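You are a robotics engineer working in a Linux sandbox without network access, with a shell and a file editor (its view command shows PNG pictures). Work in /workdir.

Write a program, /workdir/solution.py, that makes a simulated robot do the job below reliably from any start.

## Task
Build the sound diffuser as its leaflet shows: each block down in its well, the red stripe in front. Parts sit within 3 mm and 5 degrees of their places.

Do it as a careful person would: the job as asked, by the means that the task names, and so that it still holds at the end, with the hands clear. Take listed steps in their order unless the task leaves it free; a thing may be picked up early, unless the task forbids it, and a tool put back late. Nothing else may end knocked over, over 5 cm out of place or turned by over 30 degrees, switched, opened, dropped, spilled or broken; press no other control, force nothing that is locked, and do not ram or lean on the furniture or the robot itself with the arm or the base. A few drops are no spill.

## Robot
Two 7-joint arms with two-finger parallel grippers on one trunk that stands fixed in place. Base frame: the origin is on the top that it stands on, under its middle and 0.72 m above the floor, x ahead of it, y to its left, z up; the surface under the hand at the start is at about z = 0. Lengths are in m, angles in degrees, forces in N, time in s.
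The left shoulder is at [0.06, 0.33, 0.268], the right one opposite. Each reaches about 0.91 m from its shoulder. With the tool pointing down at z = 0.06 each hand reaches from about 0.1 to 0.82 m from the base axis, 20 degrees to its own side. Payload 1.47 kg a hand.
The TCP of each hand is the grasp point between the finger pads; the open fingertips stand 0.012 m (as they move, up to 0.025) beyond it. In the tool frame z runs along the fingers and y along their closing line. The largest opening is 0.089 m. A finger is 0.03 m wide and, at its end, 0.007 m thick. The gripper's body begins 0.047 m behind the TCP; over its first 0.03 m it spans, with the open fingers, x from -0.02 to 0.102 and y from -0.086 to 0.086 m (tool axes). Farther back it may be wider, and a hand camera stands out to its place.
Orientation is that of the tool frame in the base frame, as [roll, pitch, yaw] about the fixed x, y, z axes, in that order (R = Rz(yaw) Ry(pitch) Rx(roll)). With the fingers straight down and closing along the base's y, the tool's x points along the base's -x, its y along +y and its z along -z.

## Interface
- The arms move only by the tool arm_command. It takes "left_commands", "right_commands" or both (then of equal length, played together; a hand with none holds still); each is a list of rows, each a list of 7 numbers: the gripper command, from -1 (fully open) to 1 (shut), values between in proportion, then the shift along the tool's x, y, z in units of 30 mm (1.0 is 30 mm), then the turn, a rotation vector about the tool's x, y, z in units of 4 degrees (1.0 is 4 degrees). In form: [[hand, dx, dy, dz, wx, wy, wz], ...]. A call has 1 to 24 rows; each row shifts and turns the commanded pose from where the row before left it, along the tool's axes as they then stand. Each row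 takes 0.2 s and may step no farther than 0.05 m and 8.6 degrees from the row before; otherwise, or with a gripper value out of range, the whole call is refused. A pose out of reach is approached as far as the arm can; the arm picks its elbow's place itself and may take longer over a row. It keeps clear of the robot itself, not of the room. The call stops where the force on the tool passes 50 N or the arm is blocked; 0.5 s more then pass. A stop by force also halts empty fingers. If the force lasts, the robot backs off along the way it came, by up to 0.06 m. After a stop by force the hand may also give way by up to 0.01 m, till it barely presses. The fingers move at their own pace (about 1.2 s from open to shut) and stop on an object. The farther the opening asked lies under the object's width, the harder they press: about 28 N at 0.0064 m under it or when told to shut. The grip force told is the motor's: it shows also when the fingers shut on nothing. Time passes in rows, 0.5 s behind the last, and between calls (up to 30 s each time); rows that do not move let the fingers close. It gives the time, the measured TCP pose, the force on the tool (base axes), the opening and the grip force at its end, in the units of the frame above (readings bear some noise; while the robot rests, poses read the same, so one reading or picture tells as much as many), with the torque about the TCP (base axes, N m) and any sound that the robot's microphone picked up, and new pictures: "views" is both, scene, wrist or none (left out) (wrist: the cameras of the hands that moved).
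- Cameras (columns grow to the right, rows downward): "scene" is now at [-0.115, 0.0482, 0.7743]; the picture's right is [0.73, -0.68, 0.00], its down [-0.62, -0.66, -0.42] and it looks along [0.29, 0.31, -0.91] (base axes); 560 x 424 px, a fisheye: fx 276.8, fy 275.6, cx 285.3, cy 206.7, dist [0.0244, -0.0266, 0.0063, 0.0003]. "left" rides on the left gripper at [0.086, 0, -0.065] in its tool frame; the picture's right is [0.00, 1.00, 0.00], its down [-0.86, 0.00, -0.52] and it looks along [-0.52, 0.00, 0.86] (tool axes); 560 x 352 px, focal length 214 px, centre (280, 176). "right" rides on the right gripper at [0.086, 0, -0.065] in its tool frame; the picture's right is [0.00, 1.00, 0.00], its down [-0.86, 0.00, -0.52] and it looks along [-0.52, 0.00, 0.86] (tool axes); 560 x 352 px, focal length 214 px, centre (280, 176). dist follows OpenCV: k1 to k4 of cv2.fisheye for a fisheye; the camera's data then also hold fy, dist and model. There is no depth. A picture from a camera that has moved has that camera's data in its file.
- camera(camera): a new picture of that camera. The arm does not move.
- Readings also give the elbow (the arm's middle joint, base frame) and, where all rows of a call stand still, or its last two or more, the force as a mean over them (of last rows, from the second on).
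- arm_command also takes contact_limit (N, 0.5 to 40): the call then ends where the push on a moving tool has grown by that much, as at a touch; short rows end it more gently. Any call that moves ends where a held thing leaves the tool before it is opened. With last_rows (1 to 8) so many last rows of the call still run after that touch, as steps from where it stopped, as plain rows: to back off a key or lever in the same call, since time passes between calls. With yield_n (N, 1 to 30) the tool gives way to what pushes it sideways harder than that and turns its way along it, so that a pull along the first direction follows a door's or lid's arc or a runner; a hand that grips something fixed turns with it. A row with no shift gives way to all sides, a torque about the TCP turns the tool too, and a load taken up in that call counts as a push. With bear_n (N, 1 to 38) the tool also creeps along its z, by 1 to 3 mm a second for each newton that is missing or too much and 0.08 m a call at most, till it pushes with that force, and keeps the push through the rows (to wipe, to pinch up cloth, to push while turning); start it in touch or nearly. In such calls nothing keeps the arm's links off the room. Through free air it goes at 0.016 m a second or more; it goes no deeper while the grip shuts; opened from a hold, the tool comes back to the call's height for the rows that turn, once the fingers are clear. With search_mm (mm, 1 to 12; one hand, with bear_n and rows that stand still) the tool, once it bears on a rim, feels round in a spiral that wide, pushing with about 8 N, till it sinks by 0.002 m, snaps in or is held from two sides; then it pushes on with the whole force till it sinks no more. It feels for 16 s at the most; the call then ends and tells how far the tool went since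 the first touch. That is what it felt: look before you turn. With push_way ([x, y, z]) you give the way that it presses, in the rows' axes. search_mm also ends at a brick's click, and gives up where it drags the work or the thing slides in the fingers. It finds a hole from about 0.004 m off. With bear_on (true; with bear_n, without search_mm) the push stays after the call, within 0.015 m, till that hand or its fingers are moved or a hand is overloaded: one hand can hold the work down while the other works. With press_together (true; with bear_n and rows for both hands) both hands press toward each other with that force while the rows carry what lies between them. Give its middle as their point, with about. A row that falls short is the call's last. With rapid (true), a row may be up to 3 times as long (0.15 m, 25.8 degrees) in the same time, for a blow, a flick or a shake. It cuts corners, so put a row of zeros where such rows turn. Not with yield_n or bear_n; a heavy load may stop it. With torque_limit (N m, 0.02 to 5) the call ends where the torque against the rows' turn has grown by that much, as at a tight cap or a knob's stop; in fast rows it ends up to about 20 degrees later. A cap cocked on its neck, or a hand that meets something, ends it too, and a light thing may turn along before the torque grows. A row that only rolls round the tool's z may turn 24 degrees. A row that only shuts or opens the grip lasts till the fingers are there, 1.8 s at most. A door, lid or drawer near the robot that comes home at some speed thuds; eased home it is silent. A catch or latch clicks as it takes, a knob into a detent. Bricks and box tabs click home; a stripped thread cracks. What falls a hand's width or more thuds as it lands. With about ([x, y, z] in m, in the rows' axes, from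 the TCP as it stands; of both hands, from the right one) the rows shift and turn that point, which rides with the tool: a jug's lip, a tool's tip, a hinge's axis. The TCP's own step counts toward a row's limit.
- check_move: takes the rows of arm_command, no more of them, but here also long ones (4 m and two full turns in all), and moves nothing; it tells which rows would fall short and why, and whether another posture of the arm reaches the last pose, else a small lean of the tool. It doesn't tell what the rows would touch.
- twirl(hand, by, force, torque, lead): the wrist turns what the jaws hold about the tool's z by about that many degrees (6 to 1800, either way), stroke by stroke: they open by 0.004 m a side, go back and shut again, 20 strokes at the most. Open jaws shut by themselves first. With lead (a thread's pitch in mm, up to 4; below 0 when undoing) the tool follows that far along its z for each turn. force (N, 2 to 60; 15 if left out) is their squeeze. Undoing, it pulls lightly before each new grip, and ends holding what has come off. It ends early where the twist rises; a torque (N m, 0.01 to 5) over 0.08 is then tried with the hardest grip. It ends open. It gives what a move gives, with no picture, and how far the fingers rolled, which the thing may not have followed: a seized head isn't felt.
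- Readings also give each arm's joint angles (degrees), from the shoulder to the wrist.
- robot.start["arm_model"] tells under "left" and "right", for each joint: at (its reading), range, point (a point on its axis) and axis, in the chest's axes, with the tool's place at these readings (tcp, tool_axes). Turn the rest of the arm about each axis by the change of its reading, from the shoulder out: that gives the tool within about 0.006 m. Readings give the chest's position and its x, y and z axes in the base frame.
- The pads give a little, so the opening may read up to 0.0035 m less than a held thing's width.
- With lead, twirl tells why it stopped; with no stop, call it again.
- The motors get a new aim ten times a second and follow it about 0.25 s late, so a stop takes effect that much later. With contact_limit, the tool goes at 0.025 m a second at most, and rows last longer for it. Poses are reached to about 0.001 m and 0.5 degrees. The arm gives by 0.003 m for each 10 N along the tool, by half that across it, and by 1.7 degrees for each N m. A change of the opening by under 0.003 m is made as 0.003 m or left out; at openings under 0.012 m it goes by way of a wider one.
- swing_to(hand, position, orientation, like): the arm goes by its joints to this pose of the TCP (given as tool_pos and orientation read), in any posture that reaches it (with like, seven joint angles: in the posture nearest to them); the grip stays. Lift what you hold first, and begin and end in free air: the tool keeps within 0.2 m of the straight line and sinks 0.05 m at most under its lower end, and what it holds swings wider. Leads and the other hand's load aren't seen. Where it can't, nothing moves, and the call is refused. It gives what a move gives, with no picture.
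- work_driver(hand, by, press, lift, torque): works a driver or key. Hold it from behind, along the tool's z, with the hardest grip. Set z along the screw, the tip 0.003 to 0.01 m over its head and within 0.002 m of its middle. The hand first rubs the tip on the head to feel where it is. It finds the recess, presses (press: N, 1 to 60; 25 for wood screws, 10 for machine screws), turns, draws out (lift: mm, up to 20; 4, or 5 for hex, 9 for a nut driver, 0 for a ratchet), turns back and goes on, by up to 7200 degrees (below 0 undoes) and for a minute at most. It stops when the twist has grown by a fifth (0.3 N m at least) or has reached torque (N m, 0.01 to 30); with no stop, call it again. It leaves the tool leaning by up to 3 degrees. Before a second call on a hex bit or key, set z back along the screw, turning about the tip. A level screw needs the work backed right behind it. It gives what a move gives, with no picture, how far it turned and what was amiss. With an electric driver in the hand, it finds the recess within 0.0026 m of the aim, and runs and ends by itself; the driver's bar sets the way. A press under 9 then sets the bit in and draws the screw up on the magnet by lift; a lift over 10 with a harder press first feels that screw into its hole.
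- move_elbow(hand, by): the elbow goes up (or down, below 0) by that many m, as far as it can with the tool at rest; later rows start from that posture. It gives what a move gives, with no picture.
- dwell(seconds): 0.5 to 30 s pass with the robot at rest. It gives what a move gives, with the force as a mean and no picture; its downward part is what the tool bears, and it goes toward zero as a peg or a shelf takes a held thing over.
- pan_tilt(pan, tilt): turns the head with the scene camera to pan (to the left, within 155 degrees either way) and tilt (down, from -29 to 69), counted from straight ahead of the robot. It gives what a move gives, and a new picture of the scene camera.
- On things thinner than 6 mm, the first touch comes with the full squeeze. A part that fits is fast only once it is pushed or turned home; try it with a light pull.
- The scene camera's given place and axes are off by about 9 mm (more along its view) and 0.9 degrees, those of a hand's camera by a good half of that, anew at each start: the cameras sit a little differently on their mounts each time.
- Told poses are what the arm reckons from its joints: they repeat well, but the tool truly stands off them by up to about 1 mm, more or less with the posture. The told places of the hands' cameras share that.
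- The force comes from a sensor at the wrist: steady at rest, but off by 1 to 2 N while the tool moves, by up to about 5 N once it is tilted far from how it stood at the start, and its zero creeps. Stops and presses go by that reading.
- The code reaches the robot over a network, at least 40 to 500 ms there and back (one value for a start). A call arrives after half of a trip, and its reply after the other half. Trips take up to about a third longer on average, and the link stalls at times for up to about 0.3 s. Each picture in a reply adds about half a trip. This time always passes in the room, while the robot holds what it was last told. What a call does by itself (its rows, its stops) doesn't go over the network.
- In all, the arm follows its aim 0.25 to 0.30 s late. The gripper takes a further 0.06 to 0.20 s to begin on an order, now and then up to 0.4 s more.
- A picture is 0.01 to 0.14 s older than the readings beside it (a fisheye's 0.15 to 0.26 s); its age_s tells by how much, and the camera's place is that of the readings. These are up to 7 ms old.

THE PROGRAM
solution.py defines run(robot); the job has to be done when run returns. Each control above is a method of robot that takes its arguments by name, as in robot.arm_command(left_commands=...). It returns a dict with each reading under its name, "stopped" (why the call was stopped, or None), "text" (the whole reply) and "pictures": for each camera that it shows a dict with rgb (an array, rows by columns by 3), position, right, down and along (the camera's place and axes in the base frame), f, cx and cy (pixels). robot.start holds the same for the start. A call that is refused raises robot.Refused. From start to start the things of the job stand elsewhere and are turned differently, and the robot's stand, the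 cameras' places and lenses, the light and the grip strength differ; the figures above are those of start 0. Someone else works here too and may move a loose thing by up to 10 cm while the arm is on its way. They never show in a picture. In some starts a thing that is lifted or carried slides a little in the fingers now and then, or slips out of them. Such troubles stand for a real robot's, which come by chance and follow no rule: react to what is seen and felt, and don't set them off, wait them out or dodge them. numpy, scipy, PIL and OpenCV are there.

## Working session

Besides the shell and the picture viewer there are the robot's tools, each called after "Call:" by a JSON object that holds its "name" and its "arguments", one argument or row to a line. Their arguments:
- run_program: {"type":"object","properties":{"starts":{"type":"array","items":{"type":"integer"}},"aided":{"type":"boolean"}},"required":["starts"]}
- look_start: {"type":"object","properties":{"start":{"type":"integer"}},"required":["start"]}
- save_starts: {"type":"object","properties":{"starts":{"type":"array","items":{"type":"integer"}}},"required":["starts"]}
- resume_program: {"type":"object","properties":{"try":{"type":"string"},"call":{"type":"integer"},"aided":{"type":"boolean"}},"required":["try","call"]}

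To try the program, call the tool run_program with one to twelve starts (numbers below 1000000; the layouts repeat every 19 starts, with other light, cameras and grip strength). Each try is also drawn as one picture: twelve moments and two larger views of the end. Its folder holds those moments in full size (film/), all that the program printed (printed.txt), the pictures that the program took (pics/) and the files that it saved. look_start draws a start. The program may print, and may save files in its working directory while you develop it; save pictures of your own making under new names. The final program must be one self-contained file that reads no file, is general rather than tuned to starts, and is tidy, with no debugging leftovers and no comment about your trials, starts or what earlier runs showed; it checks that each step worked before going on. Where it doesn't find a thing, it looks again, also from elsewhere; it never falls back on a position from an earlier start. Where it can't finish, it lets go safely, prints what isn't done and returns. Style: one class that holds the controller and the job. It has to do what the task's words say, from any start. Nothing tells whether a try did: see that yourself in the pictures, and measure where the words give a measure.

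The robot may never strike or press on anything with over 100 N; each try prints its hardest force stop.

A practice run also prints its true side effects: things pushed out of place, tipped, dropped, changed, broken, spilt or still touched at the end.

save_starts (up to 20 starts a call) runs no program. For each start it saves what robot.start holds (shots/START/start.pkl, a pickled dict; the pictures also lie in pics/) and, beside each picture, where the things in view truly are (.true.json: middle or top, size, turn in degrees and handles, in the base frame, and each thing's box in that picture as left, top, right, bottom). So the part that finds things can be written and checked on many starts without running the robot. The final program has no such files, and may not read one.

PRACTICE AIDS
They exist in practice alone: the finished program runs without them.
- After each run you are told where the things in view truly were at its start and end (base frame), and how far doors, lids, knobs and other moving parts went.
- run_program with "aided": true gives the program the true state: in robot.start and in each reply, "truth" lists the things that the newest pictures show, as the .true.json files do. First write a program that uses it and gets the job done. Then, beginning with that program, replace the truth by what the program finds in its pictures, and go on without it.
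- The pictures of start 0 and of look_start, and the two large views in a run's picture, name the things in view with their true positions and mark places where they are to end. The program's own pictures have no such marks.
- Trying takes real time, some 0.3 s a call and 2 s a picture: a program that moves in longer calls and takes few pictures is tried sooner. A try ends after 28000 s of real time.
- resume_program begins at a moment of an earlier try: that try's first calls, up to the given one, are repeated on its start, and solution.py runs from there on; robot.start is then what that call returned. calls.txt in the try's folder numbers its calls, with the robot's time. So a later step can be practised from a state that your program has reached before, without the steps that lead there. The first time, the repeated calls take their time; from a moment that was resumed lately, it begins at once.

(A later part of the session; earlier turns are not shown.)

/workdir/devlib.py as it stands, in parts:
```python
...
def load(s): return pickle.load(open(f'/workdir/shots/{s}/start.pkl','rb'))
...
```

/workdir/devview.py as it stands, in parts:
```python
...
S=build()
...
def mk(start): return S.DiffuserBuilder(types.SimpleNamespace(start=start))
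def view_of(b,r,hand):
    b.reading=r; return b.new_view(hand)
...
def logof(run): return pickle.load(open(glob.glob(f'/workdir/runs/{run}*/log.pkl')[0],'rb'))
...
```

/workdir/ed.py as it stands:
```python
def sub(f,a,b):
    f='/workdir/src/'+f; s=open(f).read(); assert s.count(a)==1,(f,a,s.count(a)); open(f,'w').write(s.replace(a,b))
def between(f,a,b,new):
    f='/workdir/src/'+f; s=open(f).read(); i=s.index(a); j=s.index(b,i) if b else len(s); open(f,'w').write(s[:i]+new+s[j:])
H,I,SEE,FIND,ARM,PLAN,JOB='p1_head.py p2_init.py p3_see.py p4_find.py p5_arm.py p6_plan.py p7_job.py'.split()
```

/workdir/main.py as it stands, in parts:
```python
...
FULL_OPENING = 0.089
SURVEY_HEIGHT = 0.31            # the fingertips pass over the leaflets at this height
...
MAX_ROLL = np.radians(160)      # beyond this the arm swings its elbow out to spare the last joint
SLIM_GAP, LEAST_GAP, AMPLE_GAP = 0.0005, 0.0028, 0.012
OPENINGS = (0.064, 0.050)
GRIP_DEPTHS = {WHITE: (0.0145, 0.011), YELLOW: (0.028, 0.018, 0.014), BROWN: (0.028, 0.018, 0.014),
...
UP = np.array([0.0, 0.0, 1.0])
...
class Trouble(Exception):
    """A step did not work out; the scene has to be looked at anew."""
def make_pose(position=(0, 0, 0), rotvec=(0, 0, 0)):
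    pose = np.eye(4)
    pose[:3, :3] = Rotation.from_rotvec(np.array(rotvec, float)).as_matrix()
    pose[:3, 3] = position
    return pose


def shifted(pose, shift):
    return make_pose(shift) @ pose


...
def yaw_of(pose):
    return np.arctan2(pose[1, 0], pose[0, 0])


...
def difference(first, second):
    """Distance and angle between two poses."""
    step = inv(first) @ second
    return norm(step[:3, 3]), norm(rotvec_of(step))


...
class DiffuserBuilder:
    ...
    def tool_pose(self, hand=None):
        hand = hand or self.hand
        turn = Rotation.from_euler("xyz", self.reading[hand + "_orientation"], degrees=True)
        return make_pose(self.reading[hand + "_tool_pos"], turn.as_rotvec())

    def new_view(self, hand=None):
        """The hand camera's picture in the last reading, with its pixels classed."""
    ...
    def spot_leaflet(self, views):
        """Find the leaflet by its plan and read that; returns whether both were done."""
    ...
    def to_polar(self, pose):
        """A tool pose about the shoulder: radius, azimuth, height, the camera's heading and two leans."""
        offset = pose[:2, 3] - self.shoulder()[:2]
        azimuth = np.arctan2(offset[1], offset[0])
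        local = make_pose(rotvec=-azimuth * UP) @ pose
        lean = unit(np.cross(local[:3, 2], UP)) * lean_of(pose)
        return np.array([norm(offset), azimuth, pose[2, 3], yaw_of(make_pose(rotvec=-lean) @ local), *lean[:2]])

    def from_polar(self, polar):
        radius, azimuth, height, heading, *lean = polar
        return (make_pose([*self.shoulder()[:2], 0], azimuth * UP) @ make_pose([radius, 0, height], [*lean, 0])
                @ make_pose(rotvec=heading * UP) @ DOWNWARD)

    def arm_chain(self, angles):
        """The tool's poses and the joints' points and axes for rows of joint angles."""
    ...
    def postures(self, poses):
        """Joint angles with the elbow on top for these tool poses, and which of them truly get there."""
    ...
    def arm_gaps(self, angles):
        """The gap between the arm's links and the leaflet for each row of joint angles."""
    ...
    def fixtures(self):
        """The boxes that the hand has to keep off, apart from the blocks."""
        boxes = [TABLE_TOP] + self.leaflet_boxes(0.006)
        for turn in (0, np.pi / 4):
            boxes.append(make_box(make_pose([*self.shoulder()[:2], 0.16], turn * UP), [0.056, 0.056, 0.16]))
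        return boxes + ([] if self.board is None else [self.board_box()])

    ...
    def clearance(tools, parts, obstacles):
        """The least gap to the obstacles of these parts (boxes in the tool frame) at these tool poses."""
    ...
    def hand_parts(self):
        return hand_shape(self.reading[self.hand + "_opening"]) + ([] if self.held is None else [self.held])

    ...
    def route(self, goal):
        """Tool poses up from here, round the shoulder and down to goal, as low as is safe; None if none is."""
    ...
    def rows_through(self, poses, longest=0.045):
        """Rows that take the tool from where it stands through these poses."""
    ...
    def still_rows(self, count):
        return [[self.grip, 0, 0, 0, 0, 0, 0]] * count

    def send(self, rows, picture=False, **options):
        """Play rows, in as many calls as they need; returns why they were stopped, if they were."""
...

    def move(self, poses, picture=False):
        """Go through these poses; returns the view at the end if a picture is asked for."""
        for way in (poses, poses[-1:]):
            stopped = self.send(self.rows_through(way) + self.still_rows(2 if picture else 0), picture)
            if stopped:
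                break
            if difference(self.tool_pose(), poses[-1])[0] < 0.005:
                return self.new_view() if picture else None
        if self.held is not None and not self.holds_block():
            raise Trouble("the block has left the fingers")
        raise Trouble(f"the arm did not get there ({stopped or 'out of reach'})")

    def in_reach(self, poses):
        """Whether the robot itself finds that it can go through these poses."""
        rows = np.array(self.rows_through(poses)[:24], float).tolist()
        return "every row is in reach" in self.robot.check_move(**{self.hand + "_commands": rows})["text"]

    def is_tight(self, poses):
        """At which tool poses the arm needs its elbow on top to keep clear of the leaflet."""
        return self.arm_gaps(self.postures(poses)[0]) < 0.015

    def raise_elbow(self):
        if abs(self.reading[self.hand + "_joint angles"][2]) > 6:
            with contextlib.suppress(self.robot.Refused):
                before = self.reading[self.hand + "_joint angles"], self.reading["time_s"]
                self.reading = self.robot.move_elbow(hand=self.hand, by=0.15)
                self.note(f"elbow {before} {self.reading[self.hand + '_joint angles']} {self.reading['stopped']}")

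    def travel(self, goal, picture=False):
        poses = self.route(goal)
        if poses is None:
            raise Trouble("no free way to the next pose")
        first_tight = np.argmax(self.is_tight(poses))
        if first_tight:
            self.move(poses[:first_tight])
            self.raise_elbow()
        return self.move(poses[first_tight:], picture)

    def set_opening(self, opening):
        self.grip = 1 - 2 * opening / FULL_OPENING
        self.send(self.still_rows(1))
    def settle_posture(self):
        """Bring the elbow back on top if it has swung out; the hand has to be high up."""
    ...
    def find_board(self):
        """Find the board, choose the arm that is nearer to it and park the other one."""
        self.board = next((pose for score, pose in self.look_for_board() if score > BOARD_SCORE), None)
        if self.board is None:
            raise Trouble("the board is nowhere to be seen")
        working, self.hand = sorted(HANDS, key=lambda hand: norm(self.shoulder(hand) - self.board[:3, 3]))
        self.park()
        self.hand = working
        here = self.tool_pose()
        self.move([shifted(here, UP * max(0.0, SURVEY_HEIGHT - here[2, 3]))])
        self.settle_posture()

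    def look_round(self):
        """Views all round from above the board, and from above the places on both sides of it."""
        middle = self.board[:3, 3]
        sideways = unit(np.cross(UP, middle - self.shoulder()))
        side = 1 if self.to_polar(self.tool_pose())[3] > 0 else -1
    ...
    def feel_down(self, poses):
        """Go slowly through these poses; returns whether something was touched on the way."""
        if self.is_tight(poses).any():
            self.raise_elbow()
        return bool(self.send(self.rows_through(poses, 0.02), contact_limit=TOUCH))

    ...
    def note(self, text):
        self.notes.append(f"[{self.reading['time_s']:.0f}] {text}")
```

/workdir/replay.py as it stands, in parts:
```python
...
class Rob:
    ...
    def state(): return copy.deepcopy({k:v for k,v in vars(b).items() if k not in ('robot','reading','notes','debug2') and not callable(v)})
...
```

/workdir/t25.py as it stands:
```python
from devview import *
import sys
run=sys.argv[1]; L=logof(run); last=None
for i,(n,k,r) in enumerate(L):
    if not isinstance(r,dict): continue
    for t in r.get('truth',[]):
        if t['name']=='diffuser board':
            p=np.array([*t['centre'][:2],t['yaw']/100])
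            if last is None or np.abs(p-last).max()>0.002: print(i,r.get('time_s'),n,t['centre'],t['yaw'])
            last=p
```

View /workdir/tmp.png

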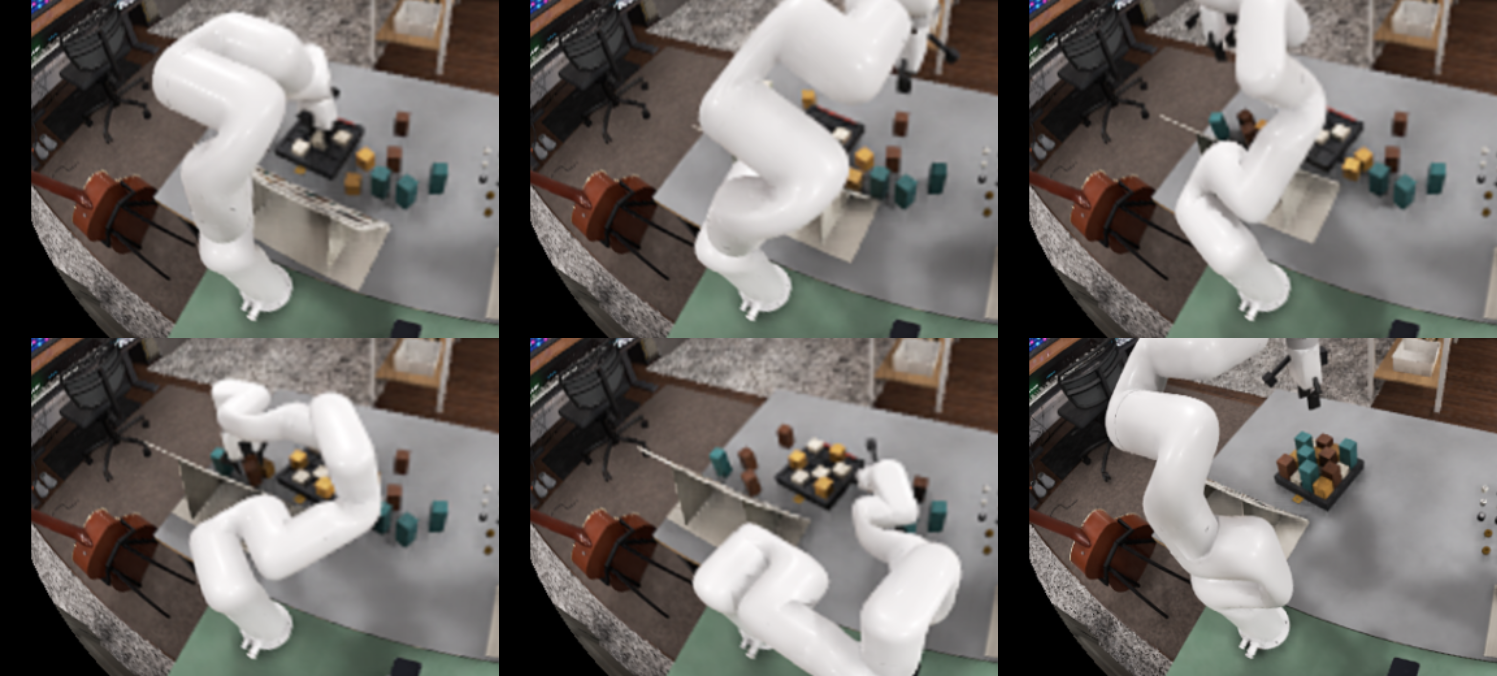

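```bash
cd /workdir && cat src/p3_see.py src/p4_find.py
```

```text
    # ------------------------------------------------------------------ pictures

    def tool_pose(self, hand=None):
        hand = hand or self.hand
        turn = Rotation.from_euler("xyz", self.reading[hand + "_orientation"], degrees=True)
        return make_pose(self.reading[hand + "_tool_pos"], turn.as_rotvec())

    def new_view(self, hand=None):
        """The hand camera's picture in the last reading, with its pixels classed."""
        hand = hand or self.hand
        picture = self.reading["pictures"][hand]
        axes = Rotation.from_matrix(np.column_stack([picture["right"], picture["down"], picture["along"]]))
        rgb = np.asarray(picture["rgb"], np.float32)
        view = Record(told=make_pose(picture["position"], axes.as_rotvec()), f=picture["f"],
                      centre=np.array([picture["cx"], picture["cy"]]) - 0.5, tool=self.tool_pose(hand),
                      opening=self.reading[hand + "_opening"], rgb=rgb)
        self.class_pixels(view)
        return view

    def camera(self, view):
        return view.told @ self.mount

    def project(self, view, points):
        local = apply(inv(self.camera(view)), points)
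        return view.centre + view.f * local[..., :2] / np.maximum(local[..., 2:], 1e-3)

    def rays(self, view, pixels):
        flat = (pixels - view.centre) / view.f
        return np.concatenate([flat, np.ones_like(flat[..., :1])], axis=-1) @ self.camera(view)[:3, :3].T

    def covered(self, view, boxes, grow):
        """The mask of the pixels in which these boxes appear."""
        height, width = view.rgb.shape[:2]
        pixels = np.moveaxis(np.mgrid[1.5:height:4, 1.5:width:4][::-1], 0, -1)
        hits = first_hit(self.camera(view)[:3, 3], self.rays(view, pixels).reshape(-1, 3), boxes, grow)
        mask = np.isfinite(hits).reshape(pixels.shape[:2]).astype(np.uint8)
        return cv2.resize(mask, (width, height), interpolation=cv2.INTER_NEAREST) > 0

    def class_pixels(self, view):
        """Class the pixels by their colour against the grey table; hand and leaflet are left unknown."""
        own = [make_box(view.tool @ part.pose, part.half) for part in hand_shape(view.opening)[:-1]]
        carried = [] if self.held is None else [make_box(view.tool @ self.held.pose, self.held.half)]
        hand = self.covered(view, own + carried, 0.006)
        leaflet = self.covered(view, self.leaflet_boxes(), 0.006)
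        tint = chroma(cv2.GaussianBlur(view.rgb, (0, 0), 0.8))
        ground = ~hand & ~leaflet & (tint[..., 2] > np.log(45))
        if self.board is not None:
            around = make_box(self.board, [0.4, 0.3, 0.001])
            ground &= self.covered(view, [around], 0.0) & ~self.covered(view, [self.board_box()], 0.005)
        values = tint[ground][::5] if ground.sum() > 2000 else tint[~hand][::5]
        grey = np.zeros(2)
        for radius in (0.2, 0.12, 0.08, 0.05, 0.04, 0.04):
            distance = norm(values[:, :2] - grey, axis=1)
            near = values[distance <= max(radius, np.percentile(distance, 5))]
            grey = np.median(near[:, :2], axis=0)
        tint -= np.append(grey, np.percentile(near[:, 2], 60)).astype(np.float32)
        view.all_classes = colour_classes(tint)
        black = cv2.dilate((view.all_classes == DARK).astype(np.uint8), np.ones((9, 9))) > 0
        hand &= black | self.covered(view, own[-3:] + carried, 0.006)
        view.classes = np.where(hand | leaflet, UNKNOWN, view.all_classes).astype(np.uint8)
        view.clear = (~hand).astype(np.uint8)
        coloured = cv2.morphologyEx((view.all_classes >= WHITE).astype(np.uint8), cv2.MORPH_OPEN, np.ones((4, 4)))
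        view.bare = view.clear & (1 - cv2.dilate(coloured, np.ones((5, 5))))
        sharp = cv2.GaussianBlur(view.rgb, (0, 0), 0.5)
        view.maps = {DARK: -np.sqrt(sharp.mean(axis=2) / 64), RED: (sharp[..., 0] - sharp[..., 1]) / 128}
        view.maps.update({colour: (view.all_classes == colour).astype(np.float32) for colour in NAMES})
        view.maps[BOARD] = np.isin(view.all_classes, (DARK, RED)).astype(np.float32)
        view.contrast = np.dstack([view.maps[DARK], (sharp[..., :2] - sharp[..., 1:]) / 64])
        view.light = (sharp / 128) ** 1.6           # on this scale blur leaves an edge where it is

    def board_box(self):
        return make_box(shifted(self.board, UP * RIM / 2), [BOARD_HALF, BOARD_HALF, RIM / 2])

    def leaflet_boxes(self, grow=0.0):
        """The leaflet's sheet, with some thickness behind it, once it has been found."""
        if self.leaflet is None:
            return []
        sheet = make_pose(on_sheet([0, SHEET_HEIGHT / 2]), [-SHEET_LEAN, 0, 0]) @ make_pose([0, 0.003, 0])
        return [make_box(self.leaflet @ sheet, np.array([SHEET_WIDTH / 2, 0.003, SHEET_HEIGHT / 2]) + grow)]

    def in_sight(self, view, points, boxes, grow=0.0015):
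        """Which points lie in the picture with none of these boxes before them."""
        eye = self.camera(view)[:3, 3]
        pixels = self.project(view, points)
        inside = np.all((pixels > 4) & (pixels < np.array(view.rgb.shape[1::-1]) - 5), axis=1)
        return inside & (first_hit(eye, points - eye, boxes, grow) > 1)

    # ------------------------------------------------------------------ fitting shapes to edges

    def find_edges(self, view, pose, edges, kind, reach, hiders, usable):
        """Look across a thing's expected edges for the step into the class kind.

        Returns, for the edge points in sight: their place, the pixels gained per metre of their
        shift, the pixel error, and whether a step was found there.
        """
        points = apply(pose, edges[:, :3])
        pixels = self.project(view, points)
        keep = self.in_sight(view, points, hiders)
        if keep.any():
            keep &= sample(usable, pixels[None], cv2.INTER_NEAREST)[0] > 0
        if not keep.any():
            return Record(points=np.zeros((0, 3)), gain=np.zeros((0, 3)), error=np.zeros(0), found=np.zeros(0, bool))
        points, pixels, edges = points[keep], pixels[keep], edges[keep]
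        slopes = np.stack([self.project(view, points + 1e-4 * axis) - pixels for axis in np.eye(3)], axis=2) / 1e-4
        along = np.einsum("nij,nj->ni", slopes, edges[:, 3:6] @ pose[:3, :3].T)
        inward = np.einsum("nij,nj->ni", slopes, edges[:, 6:] @ pose[:3, :3].T)
        across = unit(along[:, ::-1] * [1, -1])
        across *= np.where(np.sum(across * inward, axis=1) < 0, -1, 1)[:, None]
        offsets = np.arange(-reach - 3, reach + 3.1, 0.5)
        lines = pixels[:, None] + offsets[None, :, None] * across[:, None]

        def profile(image):
            return sum(sample(image, lines + side * unit(along)[:, None]) for side in (-1, 0, 1)) / 3

        def slope(image):
            return ndimage.gaussian_filter1d(profile(image), 1.2, axis=1, order=1, mode="nearest")

        def peaks(score):
            return np.clip(np.argmax(score, axis=1), 1, len(offsets) - 2)

        if kind in (DARK, RED):
            score = slope(view.maps[kind])
            good = score > (0.03 if kind == RED else 0.008)
        elif kind is None:
            score = norm(slope(view.contrast), axis=2)
            good = (score > 0.012) & (score == ndimage.maximum_filter1d(score, 5, axis=1))
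        else:
            step = ndimage.correlate1d(profile(view.maps[kind]), np.sign(np.arange(-6, 7)) / 6, axis=1, mode="nearest")
            step = ndimage.maximum_filter1d(step, 5, axis=1)
            score = np.clip(step, 0, 0.6) * (norm(slope(view.contrast), axis=2) + 0.003)
            good = step > 0.45
        index = np.arange(len(points))
        best = peaks(score * np.exp(-0.5 * (offsets / reach) ** 2) * (np.abs(offsets) <= reach))
        found = ndimage.maximum_filter1d(good, 3, axis=1)[index, best]
        if kind not in (DARK, RED):
            score = norm(slope(view.light), axis=2)
            best = peaks(score * (np.abs(offsets - offsets[best, None]) <= 1.5))
        before, peak, after = (score[index, best + side] for side in (-1, 0, 1))
        fraction = np.clip((after - before) / np.maximum(2 * (2 * peak - before - after), 1e-9), -1, 1)
        return Record(points=points, gain=np.einsum("ni,nij->nj", across, slopes),
                      error=offsets[best] + 0.5 * fraction, found=found)

    @staticmethod
    def agreement(matches, tolerance=1.3):
        """The share of the edge points that lie on an edge of the picture, and their number."""
        hits = np.concatenate([match.found & (np.abs(match.error) < tolerance) for match in matches])
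        return hits.sum() / max(len(hits), 1), len(hits)

    @staticmethod
    def pose_rows(match, origin):
        """How the found edge points' pixels follow a shift and a turn about origin."""
        return np.hstack([match.gain, np.cross(match.points - origin, match.gain)])[match.found]

    def fit(self, pose, measure, freedom, reaches, axes=np.eye(3)):
        """Move a pose until the edges that measure(pose, reach) expects lie on those in the pictures."""
        basis, offset = np.kron(np.eye(2), axes), np.zeros(6)
        for reach in reaches:
            matches = measure(pose, reach)
            rows = np.vstack([self.pose_rows(match, pose[:3, 3]) for match in matches]) @ basis
            errors = np.concatenate([match.error[match.found] for match in matches])
            step = robust_step(rows, errors, max(0.6, reach / 4), offset, freedom)
            pose, offset = nudged(pose, basis @ step), offset + step
        return pose

    def hiders(self, view, but=None):
        """The known things that may hide others in a view."""
        boxes = [block for block in self.blocks if block is not but] + self.leaflet_boxes()
        if self.held is not None and self.held is not but:
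            boxes.append(make_box(view.tool @ self.held.pose, self.held.half + 0.004))
        return boxes

    def board_edges(self, view, pose, reach):
        """Matches for the board's stripe, outer edge and well walls; in a wide search, stripe and silhouette."""
        eye = apply(inv(pose), self.camera(view)[:3, 3])
        corners = np.column_stack([SQUARE[:, 0] * STRIPE_HALF, np.repeat(STRIPE_Y, 2), np.full(4, RIM)])
        stripe = polygon_outline(corners, 12)
        parts = [(stripe[np.abs(stripe[:, 3]) > 0.5], RED)]
        if reach > 5:
            middle, half = UP * 0.023, np.array([BOARD_HALF, BOARD_HALF, RIM - 0.023])
            parts.append((block_outline(half, eye - middle, 24) + np.pad(middle, (0, 6)), BOARD))
        else:
            parts += [(edges, DARK) for edges in board_outline(eye)]
        return [self.find_edges(view, pose, edges, kind, reach, self.hiders(view), view.bare) for edges, kind in parts]

    def block_edges(self, view, block, pose, reach):
        """Matches for a block's outline; of the held one, whose faces may gleam, for all edges in any colour."""
        held = block is self.held
        edges = block_outline(block.half, apply(inv(pose), self.camera(view)[:3, 3]), inner=held)
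        board = make_box(shifted(self.board_box().pose, -0.002 * UP), self.board_box().half)
        kind, usable = (None, view.all_classes) if held else (block.colour, view.classes)
        return self.find_edges(view, pose, edges, kind, reach, self.hiders(view, block) + [board], usable)

    def fit_block(self, block, pose, views, freedom, reaches, axes=np.eye(3)):
        """The block's fitted pose, the share of its outline that agrees, and the points in sight."""
        def measure(pose, reach):
            return [self.block_edges(view, block, pose, reach) for view in views]

        pose = self.fit(pose, measure, freedom, reaches, axes)
        return (pose, *self.agreement(measure(pose, 3)))

    def seated_edges(self, view, reach):
        return [self.block_edges(view, block, block.pose, reach) for block in self.blocks if block.well is not None]

    def move_board(self, pose):
        self.board = pose
        for block in self.blocks:
            if block.well is not None:
                block.pose = self.seat(block.well)

    def fit_board(self, guess, views, reaches):
        """Move the board, with the blocks in it, from this guess to where the views show it."""
        def measure(pose, reach):
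            self.move_board(pose)
            return [match for view in views
                    for match in self.board_edges(view, pose, reach) + self.seated_edges(view, reach)]

        self.move_board(self.fit(guess, measure, ON_TABLE, reaches))

    def calibrate(self, views):
        """Fit the camera's place on its mount together with the board's pose."""
        offset, freedom = np.zeros(12), np.concatenate([ON_TABLE, ON_MOUNT])
        for reach in (16, 12, 8, 6, 5, 4, 3, 3, 2, 2):
            rows, errors = [], []
            for view in views:
                camera = self.camera(view)
                for match in self.board_edges(view, self.board, reach):
                    of_camera = -self.pose_rows(match, camera[:3, 3]) @ np.kron(np.eye(2), camera[:3, :3])
                    rows.append(np.hstack([self.pose_rows(match, self.board[:3, 3]), of_camera]))
                    errors.append(match.error[match.found])
            offset[6:] = [*self.mount[:3, 3], *rotvec_of(self.mount)]
            step = robust_step(np.vstack(rows), np.concatenate(errors), max(0.6, reach / 4), offset, freedom)
            self.board = nudged(self.board, step[:6])
            self.mount = self.mount @ make_pose(step[6:9], step[9:])


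    # ------------------------------------------------------------------ finding the things

    def spot_board(self, views):
        """The best match for the board's dark square and red stripe in these views: its score and pose."""
        cell = 0.005
        grid = np.moveaxis(np.mgrid[0.0:0.95:cell, -0.9:0.9:cell, RIM:RIM + cell / 2:cell][..., 0], 0, -1)
        classes = np.array([sample(view.classes, self.project(view, grid), cv2.INTER_NEAREST) for view in views])
        seen = np.maximum(np.sum(classes != UNKNOWN, axis=0), 1).astype(np.float32)
        dark = (np.sum(classes == DARK, axis=0) - np.sum(classes == TABLE, axis=0)) / seen
        red = np.sum(classes == RED, axis=0) / seen
        offsets, guesses = np.moveaxis(np.mgrid[-34:35, -34:35, 0:1][..., 0], 0, -1) * cell, []
        for yaw in np.radians(np.arange(0, 360, 6)):
            x, y, _ = np.moveaxis(apply(make_pose(rotvec=-yaw * UP), offsets), -1, 0)
            edge = np.maximum(np.abs(x), np.abs(y)) - BOARD_HALF
            stripe = (np.abs(x) < STRIPE_HALF) & (np.abs(y - np.mean(STRIPE_Y)) < 0.005)
            rim, surround = (edge > -0.015) & (edge < 0) & ~stripe, (edge > 0.005) & (edge < 0.02)
            frame = cv2.filter2D(dark, -1, rim / rim.sum() - surround / surround.sum())
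            score = np.maximum(frame, 0) * np.sqrt(np.abs(cv2.filter2D(red, -1, stripe / stripe.sum())))
            guesses.append((score.max(), make_pose(grid.reshape(-1, 3)[score.argmax()] - RIM * UP, yaw * UP)))
        return max(guesses, key=lambda guess: guess[0])

    def board_shows(self, views):
        """Whether the board's outline, its stripe and the blocks in it lie in these views where they should."""
        stripe, outer, walls = zip(*(self.board_edges(view, self.board, 4) for view in views))
        seated = [match for view in views for match in self.seated_edges(view, 4)]
        outer_share, outer_count = self.agreement([*stripe, *outer, *seated], 1.5)
        wall_share, wall_count = self.agreement(walls, 1.5)
        self.debug = (outer_share, outer_count, wall_share, wall_count)
        return outer_share > 0.55 and outer_count > 15 and (wall_share > 0.7 or wall_count < outer_count / 2)

    def leaflet_guesses(self, view):
        """Leaflet poses that would put the plan's frame on a dark quadrilateral of this view."""
        light = cv2.GaussianBlur(view.rgb.max(axis=2), (0, 0), 0.7)
        share = light / (cv2.dilate(light, np.ones((15, 15))) + 1)
        eye, frame = self.camera(view)[:3, 3], on_sheet(PLAN_MIDDLE + PLAN_HALF * SQUARE)
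        model = (frame - frame.mean(axis=0))[:, :2] @ [1, 1j]
        for limit in (0.5, 0.65):
            for contour in cv2.findContours((share < limit).astype(np.uint8), cv2.RETR_LIST, cv2.CHAIN_APPROX_SIMPLE)[0]:
                hull = cv2.convexHull(contour, clockwise=True)
                corners = cv2.approxPolyDP(hull, 0.04 * cv2.arcLength(hull, True), True)[:, 0]
                if len(corners) != 4 or cv2.contourArea(hull) < 400:
                    continue
                for first in range(4):
                    rays = self.rays(view, np.roll(corners, first, axis=0))
                    points = eye + rays * ((frame[:, 2] - eye[2]) / np.minimum(rays[:, 2], -1e-3))[:, None]
                    seen = (points - points.mean(axis=0))[:, :2] @ [1, 1j]
                    yaw = np.angle(seen @ model.conj())
                    if np.abs(seen - model * np.exp(1j * yaw)).max() < 0.012:
                        yield make_pose(points.mean(axis=0), yaw * UP) @ make_pose(-frame.mean(axis=0))

    def plan_edges(self, view, leaflet, reach):
        outline = polygon_outline(on_sheet(PLAN_MIDDLE + PLAN_HALF * SQUARE), 12)
        return self.find_edges(view, leaflet, outline, DARK, reach, [], view.clear)

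    def read_plan(self, view, leaflet):
        """The colour for each well as this view shows it on the leaflet; None if it is not plain."""
        def tints(patches):
            points = apply(leaflet, on_sheet(PLAN_MIDDLE + np.array(patches) * PLAN_HALF / BOARD_HALF))
            return chroma(sample(view.rgb, self.project(view, points)).mean(axis=1))

        share, count = self.agreement([self.plan_edges(view, leaflet, 3)])
        if share < 0.75 or count < 48:
            return None
        turns = [make_pose(rotvec=quarter * np.pi / 2 * UP)[:2, :2] for quarter in range(4)]
        stripe = np.column_stack([np.linspace(-0.8, 0.8, 15) * STRIPE_HALF, np.full(15, np.mean(STRIPE_Y))])
        redness = tints([stripe @ turn.T for turn in turns]) @ [1, -0.5, 0]
        front = turns[np.argmax(redness)]
        warm, sunny, light = tints([(well_middle(well) + 0.007 * SQUARE) @ front.T for well in WELLS]).T
        plan, margins = {}, [np.diff(np.sort(redness))[-1]]
        for colour, measure in ((TEAL, -warm), (BROWN, -light), (YELLOW, sunny)):
            ranked = sorted((index for index in range(16) if WELLS[index] not in plan), key=lambda index: -measure[index])
            plan.update({WELLS[index]: colour for index in ranked[:4]})
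            margins.append(measure[ranked[3]] - measure[ranked[4]])
        self.debug = (share, np.argmax(redness), np.round(margins, 2))
        return {well: plan.get(well, WHITE) for well in WELLS} if min(margins) > 0.1 else None

    def spot_leaflet(self, views):
        """Find the leaflet by its plan and read that; returns whether both were done."""
        for view in views:
            for guess in self.leaflet_guesses(view):
                pose = self.fit(guess, lambda pose, reach: [self.plan_edges(view, pose, reach)], ON_TABLE, (5, 4, 3, 2))
                plan = self.read_plan(view, pose)
                if plan:
                    self.leaflet, self.plan = pose, plan
                    return True
        return False

    def block_guesses(self, grid, classes, colour):
        """Poses, best first, at which a standing or lying block would fill what the views show in its colour."""
        votes = np.sum(classes == colour, axis=0)
        against = np.sum((classes != UNKNOWN) & (classes < WHITE), axis=0)
        filled = (np.maximum(votes - against, 0) / np.maximum(votes + against, 2.5)).astype(np.float32)
        cell = grid[0, 1, 0, 0] - grid[0, 0, 0, 0]
        offsets = np.moveaxis(np.mgrid[-15:16, -15:16, 0:1][..., 0], 0, -1) * cell
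        on_board = point_gaps(grid[3].reshape(-1, 3), [self.board_box()]).reshape(grid.shape[1:3]) < 0.02
        guesses = []
        for tip, yaws in ((0, range(0, 90, 30)), (np.pi / 2, range(0, 180, 20))):
            for yaw in np.radians(yaws):
                block = make_block(colour, make_pose(rotvec=yaw * UP) @ make_pose(rotvec=[0, tip, 0]))
                gaps = point_gaps(offsets.reshape(-1, 3), [block]).reshape(offsets.shape[:2])
                inside, ring = gaps < 1e-6, (gaps > 0.006) & (gaps < 0.016)
                height = 2 * height_span(block)[1]
                levels = int(height / LEVEL + 0.3)
                for base in range(len(grid) - levels - 1):
                    column = filled[base:base + levels].mean(axis=0) - 0.5 * filled[base + levels + 1]
                    score = cv2.filter2D(column, -1, inside / inside.sum() - ring / ring.sum())
                    score = score * on_board - 0.15 if base else score
                    for peak in zip(*np.nonzero((score > 0.2) & (score == cv2.dilate(score, np.ones((5, 5)))))):
                        middle = [*grid[0][peak][:2], base * LEVEL + height / 2]
                        guesses.append((score[peak], shifted(block.pose, middle)))
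        return [pose for _, pose in sorted(guesses, key=lambda guess: -guess[0])]

    def best_block(self, colour, guesses, views):
        """The block, fitted from these guesses, whose outline agrees best; flat on the table is preferred."""
        standing = [guess for guess in guesses if guess[2, 2] > 0.9][:3]
        lying = [guess for guess in guesses if guess[2, 2] < 0.9][:4]
        tries = [(guess, ON_TABLE, 0.0) for guess in standing + lying if is_on_table(make_block(colour, guess))]
        tries += [(guess, ANY_WAY, 0.12) for guess in standing[:2] + lying[:3]]
        best = None
        for guess, freedom, penalty in tries:
            block = make_block(colour, guess)
            block.pose, share, count = self.fit_block(block, guess, views, freedom, (7, 5, 4, 3, 2))
            block.share = share - penalty - 0.05 * (guess[2, 2] < 0.9)
            fits_in = box_gaps(*stack([block]), self.blocks + [TABLE_TOP]).min() > -0.006
            if fits_in and count > 30 and block.share > (best.share if best else 0.45):
                best = block
            if best and best.share > 0.82:
                break
        return best

    def spot_blocks(self, views):
        """Add the blocks that these views show to those that are known, up to four of a colour."""
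        across = np.arange(-0.5, 0.5, 0.005)
        levels, x, y = np.meshgrid(np.arange(LEVEL / 2, 0.19, LEVEL), across, across, indexing="ij")
        grid = np.stack([x, y, levels], axis=-1) + self.board[:3, 3]
        classes = np.array([sample(view.classes, self.project(view, grid.reshape(-1, len(across), 3)), cv2.INTER_NEAREST)
                            for view in views]).reshape(len(views), *x.shape)
        found = []
        for colour in reversed(NAMES):
            guesses = self.block_guesses(grid, classes, colour) if self.count(colour) < 4 else []
            for _ in range(10):
                if self.blocks:
                    guesses = [guess for guess in guesses if point_gaps(guess[None, :3, 3], self.blocks).min() > 0.008]
                if not guesses or self.count(colour) == 4:
                    break
                near = [norm(guess[:2, 3] - guesses[0][:2, 3]) < 0.025 for guess in guesses]
                group = list(itertools.compress(guesses, near))
                guesses = list(itertools.compress(guesses, np.logical_not(near)))
                block = self.best_block(colour, group, views)
                self.debug2.append((colour, group[0][:3,3].round(3), block and round(block.share,2)))
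                if block:
                    self.blocks.append(block)
                    found.append((block, group))
        for block, group in found:          # once more, now that it is known what hides what
            self.forget(block)
            again = self.best_block(block.colour, [block.pose] + group, views)
            self.blocks += [again] if again and again.share > 0.55 else []

    def forget(self, block):
        self.blocks = [other for other in self.blocks if other is not block]

    def count(self, colour):
        return sum(block.colour == colour for block in self.blocks + [self.held] if block)

    def classes_in(self, box, views):
        """The classes that the views show at those points inside a box which nothing known hides."""
        points = apply(box.pose, np.mgrid[-1:2, -1:2, -1:2].reshape(3, -1).T * (box.half - 0.006))
        classes = []
        for view in views:
            seen = self.in_sight(view, points, self.hiders(view, box) + [self.board_box()], 0.003)
            classes.append(sample(view.classes, self.project(view, points)[None], cv2.INTER_NEAREST)[0][seen])
        classes = np.concatenate(classes)
        return classes[classes != UNKNOWN]

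    def looks_gone(self, block, views):
        """Whether enough of a block's place is in sight, and too little of that has its colour."""
        classes = self.classes_in(block, views)
        return len(classes) >= 8 and np.mean(classes == block.colour) < 0.35
```

```bash
cd /workdir && cat > ends.py <<'E'
import cv2,numpy as np,glob,sys
ims=[]
for run in sys.argv[1:]:
    F=sorted(glob.glob(f'runs/{run}/film/*.png')); a,b=[cv2.imread(f) for f in (F[0],F[-1])]
    m=np.dstack([cv2.cvtColor(a,cv2.COLOR_BGR2GRAY)]+[cv2.cvtColor(b,cv2.COLOR_BGR2GRAY)]*2)[130:,40:600]
    m=np.ascontiguousarray(m); cv2.putText(m,run,(5,15),0,.5,(0,255,0),1); ims.append(m)
while len(ims)%3: ims.append(ims[0]*0)
cv2.imwrite('tmp.png',np.vstack([np.hstack(ims[i:i+3]) for i in range(0,len(ims),3)]))
E
python3 ends.py 016_start0 016_start5 016_start6 016_start9 016_start12 016_start16
```

```text
(no output)
```

View /workdir/tmp.png

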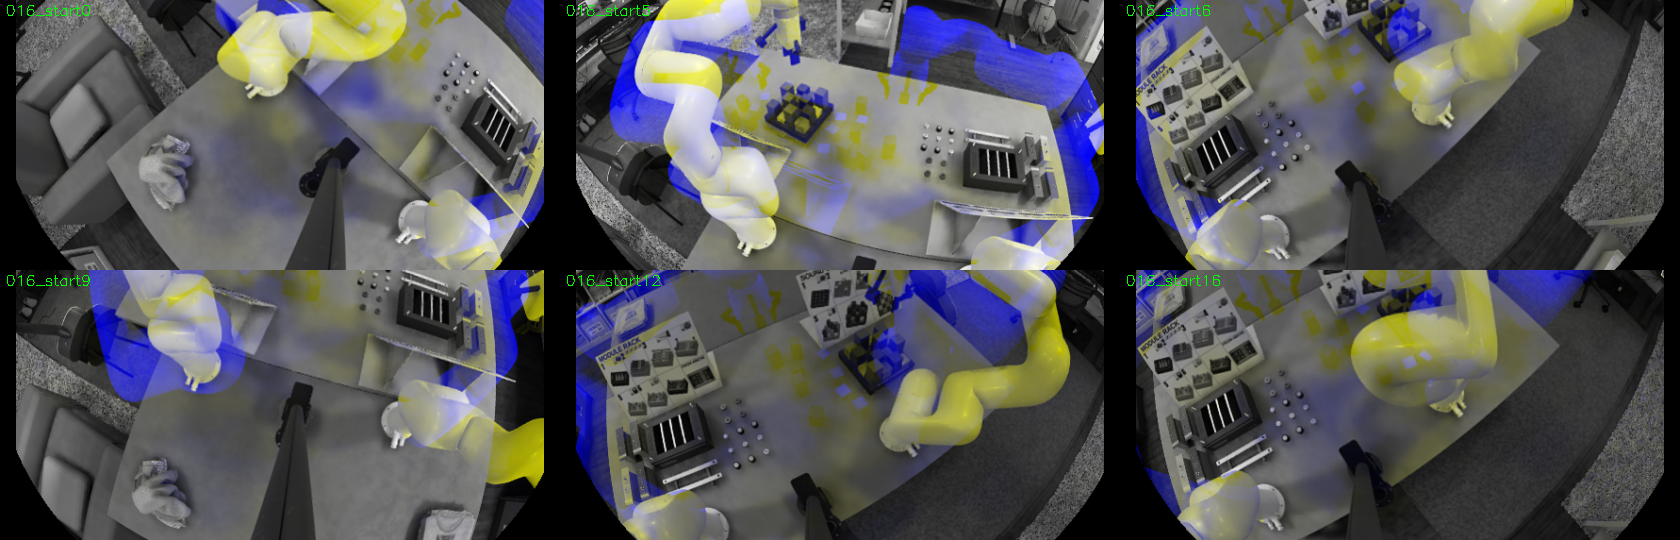

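```bash
cd /workdir && cat > t26.py <<'E'
from devview import *
import sys
def leaflet_shift(run):
    L=logof(run); st=pickle.load(open(glob.glob(f'runs/{run}*/state.pkl')[0],'rb')); b=mk(L[0][2]); vars(b).update(st)
    R=[r for n,k,r in L[1:] if isinstance(r,dict) and r.get('pictures') and b.hand in r['pictures']]
    out=[]
    for part in (R[:14],R[::-1][:14]):
        b.leaflet=None; b.held=None; p=None
        for r in part:
            if b.spot_leaflet([view_of(b,r,b.hand)]): p=b.leaflet; break
        out.append(p)
    if out[0] is None or out[1] is None: return 'leaflet not seen'
    return 'leaflet moved %.1f mm %.1f deg'%(1000*S.difference(*out)[0],np.degrees(S.difference(*out)[1]))
if __name__=='__main__':
    for run in sys.argv[1:]: print(run,leaflet_shift(run))
E
python3 t26.py 016_start0 016_start5 016_start6 016_start9 016_start12 016_start16; for s in 0 6 9 12 16; do python3 t25.py 016_start$s; echo; done
```

```text
016_start0 leaflet moved 3.2 mm 0.2 deg
016_start5 leaflet moved 255.9 mm 3.1 deg
016_start6 leaflet moved 1.2 mm 0.2 deg
016_start9 leaflet moved 0.4 mm 0.1 deg
016_start12 leaflet moved 2.4 mm 0.2 deg
016_start16 leaflet not seen
0 0.0 start [0.484, 0.367, 0.019] 87.0

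0 0.0 start [0.383, -0.44, 0.019] -94.0

0 0.0 start [0.623, 0.377, 0.019] -88.0

0 0.0 start [0.337, -0.421, 0.019] -87.0

0 0.0 start [0.369, -0.432, 0.019] -91.0
```

```bash
cd /workdir && cat ed.py && python3 - <<'E'
from ed import *
s=open(ARM).read()
i=s.index("    def move(self, poses, picture=False):")
s=s[:i]+'''    def move(self, poses, picture=False):
        """Go through these poses; returns the view at the end if a picture is asked for."""
        for way in (poses, poses[-1:]):
            stopped = self.send(self.rows_through(way) + self.still_rows(2 if picture else 0), picture)
            if stopped:
                raise Trouble(stopped)
            if difference(self.tool_pose(), poses[-1])[0] < 0.005:
                return self.new_view() if picture else None
        raise Trouble("the arm fell short of its goal")

    def in_reach(self, poses):
        """Whether the robot itself finds that it can go through these poses."""
        rows = np.array(self.rows_through(poses)[:24], float).tolist()
        return "every row is in reach" in self.robot.check_move(**{self.hand + "_commands": rows})["text"]

    def joint_angles(self):
        return np.radians(self.reading[self.hand + "_joint angles"])

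    def swing(self, goal):
        """Go by the joints to this pose with the elbow on top, as much higher as the hand sinks on the way."""
        for _ in range(3):
            here, parts = self.tool_pose(), self.hand_parts()
            (upright,), (reached,) = self.postures([goal])
            way = self.arm_chain(np.linspace(self.joint_angles(), upright, 13))[0]
            way = make_pose((here - way[0])[:3, 3]) @ way
            rise = max(self.rise(pose, parts, 0.008) for pose in way)
            if reached and rise:
                self.move([shifted(here, UP * (rise + 0.006))])
                goal = shifted(goal, UP * (rise + 0.006))
            elif reached and self.clearance(way, parts, self.fixtures()) > LEAST_GAP:
                orientation = Rotation.from_matrix(goal[:3, :3]).as_euler("xyz", degrees=True).tolist()
                before = self.reading[self.hand + "_joint angles"], self.reading["time_s"]
                self.reading = self.robot.swing_to(hand=self.hand, position=goal[:3, 3].tolist(),
                                                   orientation=orientation, like=np.degrees(upright).tolist())
                self.note(f"swing {np.round(before[0]).astype(int)} {np.round(self.reading[self.hand + '_joint angles']).astype(int)} {self.reading['time_s'] - before[1]:.1f} s {self.reading['stopped']}")
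                if self.reading["stopped"]:
                    raise Trouble(self.reading["stopped"])
                return
        self.note(f"NO SWING {reached} {rise}")

    def travel(self, goal, picture=False):
        """Go to a pose in short legs. The elbow drifts sideways and down, so it is put back on top between them."""
        poses = self.route(goal)
        if poses is None:
            raise Trouble("no free way to the next pose")
        legs = [poses[first:first + LEG] for first in range(0, len(poses), LEG)]
        tight = [self.arm_gaps(self.postures(leg)[0]).min() < TIGHT_GAP for leg in legs]
        if tight[-1]:
            legs, tight = legs + [[goal]], tight + [True]
        for leg, near_leaflet in zip(legs, tight):
            if abs(self.joint_angles()[2]) > (TIGHT_TWIST if near_leaflet else MAX_TWIST):
                with contextlib.suppress(self.robot.Refused):
                    self.swing(self.tool_pose())
            view = self.move(leg, picture and leg is legs[-1])
        return view

    def set_opening(self, opening):
        self.grip = 1 - 2 * opening / FULL_OPENING
        self.send(self.still_rows(1))
'''
open(ARM,'w').write(s)
sub(H,"SLIM_GAP, LEAST_GAP, AMPLE_GAP = 0.0005, 0.0028, 0.012\n","MAX_TWIST, TIGHT_TWIST = np.radians([20, 7])        # of the upper arm: anywhere, and near the leaflet\nLEG = 6                         # poses of a journey between two checks of that twist\nSLIM_GAP, LEAST_GAP, AMPLE_GAP, TIGHT_GAP = 0.0005, 0.0028, 0.012, 0.03\n")
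sub(JOB,'''        self.move([shifted(here, UP * max(0.0, SURVEY_HEIGHT - here[2, 3]))])
        self.settle_posture()
''','''        self.move([shifted(here, UP * max(0.0, SURVEY_HEIGHT - here[2, 3]))])
        polar = self.to_polar(self.tool_pose())
        if abs(polar[3]) > 2.4:             # the last joint tells which way round the hand is turned
            polar[3] = -2.4 * np.sign(self.joint_angles()[6] * self.arms[self.hand]["axis"][0][2])
        with contextlib.suppress(self.robot.Refused):
            self.swing(self.from_polar(polar))
''')
sub(JOB,'''        if self.is_tight(poses).any():
            self.raise_elbow()
''','')
E
grep -n "is_tight\|raise_elbow\|settle_posture" src/*.py; cat tail_dev.py tail_rec.py mk.sh
```

```text
def sub(f,a,b):
    f='/workdir/src/'+f; s=open(f).read(); assert s.count(a)==1,(f,a,s.count(a)); open(f,'w').write(s.replace(a,b))
def between(f,a,b,new):
    f='/workdir/src/'+f; s=open(f).read(); i=s.index(a); j=s.index(b,i) if b else len(s); open(f,'w').write(s[:i]+new+s[j:])
H,I,SEE,FIND,ARM,PLAN,JOB='p1_head.py p2_init.py p3_see.py p4_find.py p5_arm.py p6_plan.py p7_job.py'.split()
src/p5_arm.py:168:    def is_tight(self, poses):
src/p5_arm.py:172:    def raise_elbow(self):
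src/p5_arm.py:183:        first_tight = np.argmax(self.is_tight(poses))
src/p5_arm.py:186:            self.raise_elbow()
src/p5_arm.py:193:    def settle_posture(self):
src/p7_job.py:35:        self.settle_posture()
src/p7_job.py:149:        if self.is_tight(poses).any():
src/p7_job.py:150:            self.raise_elbow()


def run(robot):
    import time
    rec = _Recorder(robot); b = DiffuserBuilder(rec); t = time.process_time()
    try:
        b.build()
    finally:
        rec.save(); open('notes.txt', 'w').write('\n'.join(b.notes) + '\n')
        import pickle
        pickle.dump({k: v for k, v in vars(b).items() if k not in ('robot', 'reading')}, open('state.pkl', 'wb'))
        print('cpu %.0f' % (time.process_time() - t))


class _Recorder:
    def __init__(s, robot):
        s._r = robot; s.start = robot.start; s.Refused = robot.Refused; s.log = [('start', {}, robot.start)]
    def __getattr__(s, name):
        def call(**kw):
            try:
                r = getattr(s._r, name)(**kw)
            except s.Refused as e:
                s.log.append((name, kw, str(e))); raise
            s.log.append((name, kw, r)); return r
        return call
    def save(s):
        import pickle
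        pickle.dump(s.log, open('log.pkl', 'wb'))
cd /workdir; python3 -c "import devview" && cat main.py tail_rec.py tail_dev.py > solution.pyTraceback (most recent call last):
  File "<stdin>", line 2, in <module>
FileNotFoundError: [Errno 2] No such file or directory: 'p5_arm.py'
```

```bash
cd /workdir && python3 - <<'E'
from ed import *
between(ARM,"    def move(self, poses, picture=False):",None,'''    def move(self, poses, picture=False):
        """Go through these poses; returns the view at the end if a picture is asked for."""
        for way in (poses, poses[-1:]):
            stopped = self.send(self.rows_through(way) + self.still_rows(2 if picture else 0), picture)
            if stopped:
                raise Trouble(stopped)
            if difference(self.tool_pose(), poses[-1])[0] < 0.005:
                return self.new_view() if picture else None
        raise Trouble("the arm fell short of its goal")

    def in_reach(self, poses):
        """Whether the robot itself finds that it can go through these poses."""
        rows = np.array(self.rows_through(poses)[:24], float).tolist()
        return "every row is in reach" in self.robot.check_move(**{self.hand + "_commands": rows})["text"]

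    def joint_angles(self):
        return np.radians(self.reading[self.hand + "_joint angles"])

    def swing(self, goal):
        """Go by the joints to this pose with the elbow on top, as much higher as the hand sinks on the way."""
        for _ in range(3):
            here, parts = self.tool_pose(), self.hand_parts()
            (upright,), (reached,) = self.postures([goal])
            way = self.arm_chain(np.linspace(self.joint_angles(), upright, 13))[0]
            way = make_pose((here - way[0])[:3, 3]) @ way
            rise = max(self.rise(pose, parts, 0.008) for pose in way)
            if reached and rise:
                self.move([shifted(here, UP * (rise + 0.006))])
                goal = shifted(goal, UP * (rise + 0.006))
            elif reached and self.clearance(way, parts, self.fixtures()) > LEAST_GAP:
                orientation = Rotation.from_matrix(goal[:3, :3]).as_euler("xyz", degrees=True).tolist()
                before = self.reading[self.hand + "_joint angles"], self.reading["time_s"]
                self.reading = self.robot.swing_to(hand=self.hand, position=goal[:3, 3].tolist(),
                                                   orientation=orientation, like=np.degrees(upright).tolist())
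                self.note(f"swing {np.round(before[0]).astype(int)} {np.round(self.reading[self.hand + '_joint angles']).astype(int)} {self.reading['time_s'] - before[1]:.1f} s {self.reading['stopped']}")
                if self.reading["stopped"]:
                    raise Trouble(self.reading["stopped"])
                return
        self.note(f"NO SWING {reached} {rise}")

    def travel(self, goal, picture=False):
        """Go to a pose in short legs. The elbow drifts sideways and down, so it is put back on top between them."""
        poses = self.route(goal)
        if poses is None:
            raise Trouble("no free way to the next pose")
        legs = [poses[first:first + LEG] for first in range(0, len(poses), LEG)]
        tight = [self.arm_gaps(self.postures(leg)[0]).min() < TIGHT_GAP for leg in legs]
        if tight[-1]:
            legs, tight = legs + [[goal]], tight + [True]
        for leg, near_leaflet in zip(legs, tight):
            if abs(self.joint_angles()[2]) > (TIGHT_TWIST if near_leaflet else MAX_TWIST):
                with contextlib.suppress(self.robot.Refused):
                    self.swing(self.tool_pose())
            view = self.move(leg, picture and leg is legs[-1])
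        return view

    def set_opening(self, opening):
        self.grip = 1 - 2 * opening / FULL_OPENING
        self.send(self.still_rows(1))
''')
sub(H,"SLIM_GAP, LEAST_GAP, AMPLE_GAP = 0.0005, 0.0028, 0.012\n","MAX_TWIST, TIGHT_TWIST = np.radians([20, 7])        # of the upper arm: anywhere, and near the leaflet\nLEG = 6                         # poses of a journey between two checks of that twist\nSLIM_GAP, LEAST_GAP, AMPLE_GAP, TIGHT_GAP = 0.0005, 0.0028, 0.012, 0.03\n")
sub(JOB,'''        self.move([shifted(here, UP * max(0.0, SURVEY_HEIGHT - here[2, 3]))])
        self.settle_posture()
''','''        self.move([shifted(here, UP * max(0.0, SURVEY_HEIGHT - here[2, 3]))])
        polar = self.to_polar(self.tool_pose())
        if abs(polar[3]) > 2.4:             # the last joint tells which way round the hand is turned
            polar[3] = -2.4 * np.sign(self.joint_angles()[6] * self.arms[self.hand]["axis"][0][2])
        with contextlib.suppress(self.robot.Refused):
            self.swing(self.from_polar(polar))
''')
sub(JOB,'''        if self.is_tight(poses).any():
            self.raise_elbow()
''','')
E
cat > t27.py <<'E'
# distribution of model arm gaps on upright postures for board-level and other poses
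from devview import *
for run in ('016_start0','016_start9','016_start6'):
    L=logof(run); st=pickle.load(open(glob.glob(f'runs/{run}*/state.pkl')[0],'rb')); b=mk(L[0][2]); vars(b).update(st)
    print(run,b.leaflet[:2,3],np.degrees(S.yaw_of(b.leaflet)))
    for z in (0.04,0.14,0.31):
        for az in (-30,0,30):
            print(z,az,np.round([b.arm_gaps(b.postures([b.from_polar([r,np.radians(az),z,0,0,0])])[0])[0] for r in (.25,.35,.45,.55,.6,.65,.7)],3))
E
python3 t27.py
```

```text
016_start0 [0.3269 0.3844] 90.16037050521872
0.04 -30 [-0.03   0.042  0.08   0.061  0.049  0.034  0.012]
0.04 0 [-0.01   0.052  0.05   0.041  0.033  0.021  0.001]
0.04 30 [-0.03   0.022  0.022  0.017  0.013  0.005 -0.009]
0.14 -30 [0.059 0.082 0.082 0.075 0.062 0.045 0.02 ]
0.14 0 [0.052 0.052 0.052 0.048 0.041 0.031 0.009]
0.14 30 [ 0.022  0.022  0.022  0.021  0.017  0.011 -0.004]
0.31 -30 [ 0.082  0.082  0.082  0.081  0.067  0.039 -0.02 ]
0.31 0 [ 0.052  0.052  0.052  0.051  0.044  0.026 -0.029]
0.31 30 [ 0.022  0.022  0.022  0.022  0.019  0.008 -0.033]
016_start9 [0.3545 0.3699] 85.35863260505867
0.04 -30 [-0.041  0.031  0.093  0.075  0.062  0.046  0.022]
0.04 0 [-0.03   0.048  0.068  0.057  0.048  0.034  0.01 ]
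0.04 30 [-0.045  0.014  0.04   0.035  0.029  0.02   0.003]
0.14 -30 [0.056 0.093 0.101 0.09  0.076 0.058 0.031]
0.14 0 [0.059 0.07  0.07  0.065 0.057 0.044 0.019]
0.14 30 [0.041 0.041 0.041 0.039 0.035 0.028 0.01 ]
0.31 -30 [ 0.101  0.101  0.101  0.098  0.081  0.052 -0.015]
0.31 0 [ 0.07   0.07   0.07   0.068  0.06   0.039 -0.025]
0.31 30 [ 0.041  0.041  0.041  0.04   0.037  0.024 -0.027]
016_start6 [ 0.5173 -0.431 ] -89.38837694248849
0.04 -30 [0.336 0.262 0.187 0.113 0.075 0.038 0.001]
0.04 0 [ 0.315  0.229  0.142  0.056  0.012 -0.031 -0.039]
0.04 30 [0.335 0.26  0.196 0.15  0.138 0.135 0.138]
0.14 -30 [0.386 0.312 0.237 0.163 0.128 0.097 0.072]
0.14 0 [0.365 0.279 0.192 0.11  0.078 0.058 0.056]
0.14 30 [0.385 0.31  0.244 0.192 0.177 0.171 0.171]
0.31 -30 [0.472 0.402 0.338 0.284 0.262 0.245 0.07 ]
0.31 0 [0.452 0.373 0.304 0.252 0.235 0.218 0.042]
0.31 30 [0.439 0.401 0.343 0.304 0.294 0.277 0.161]
```

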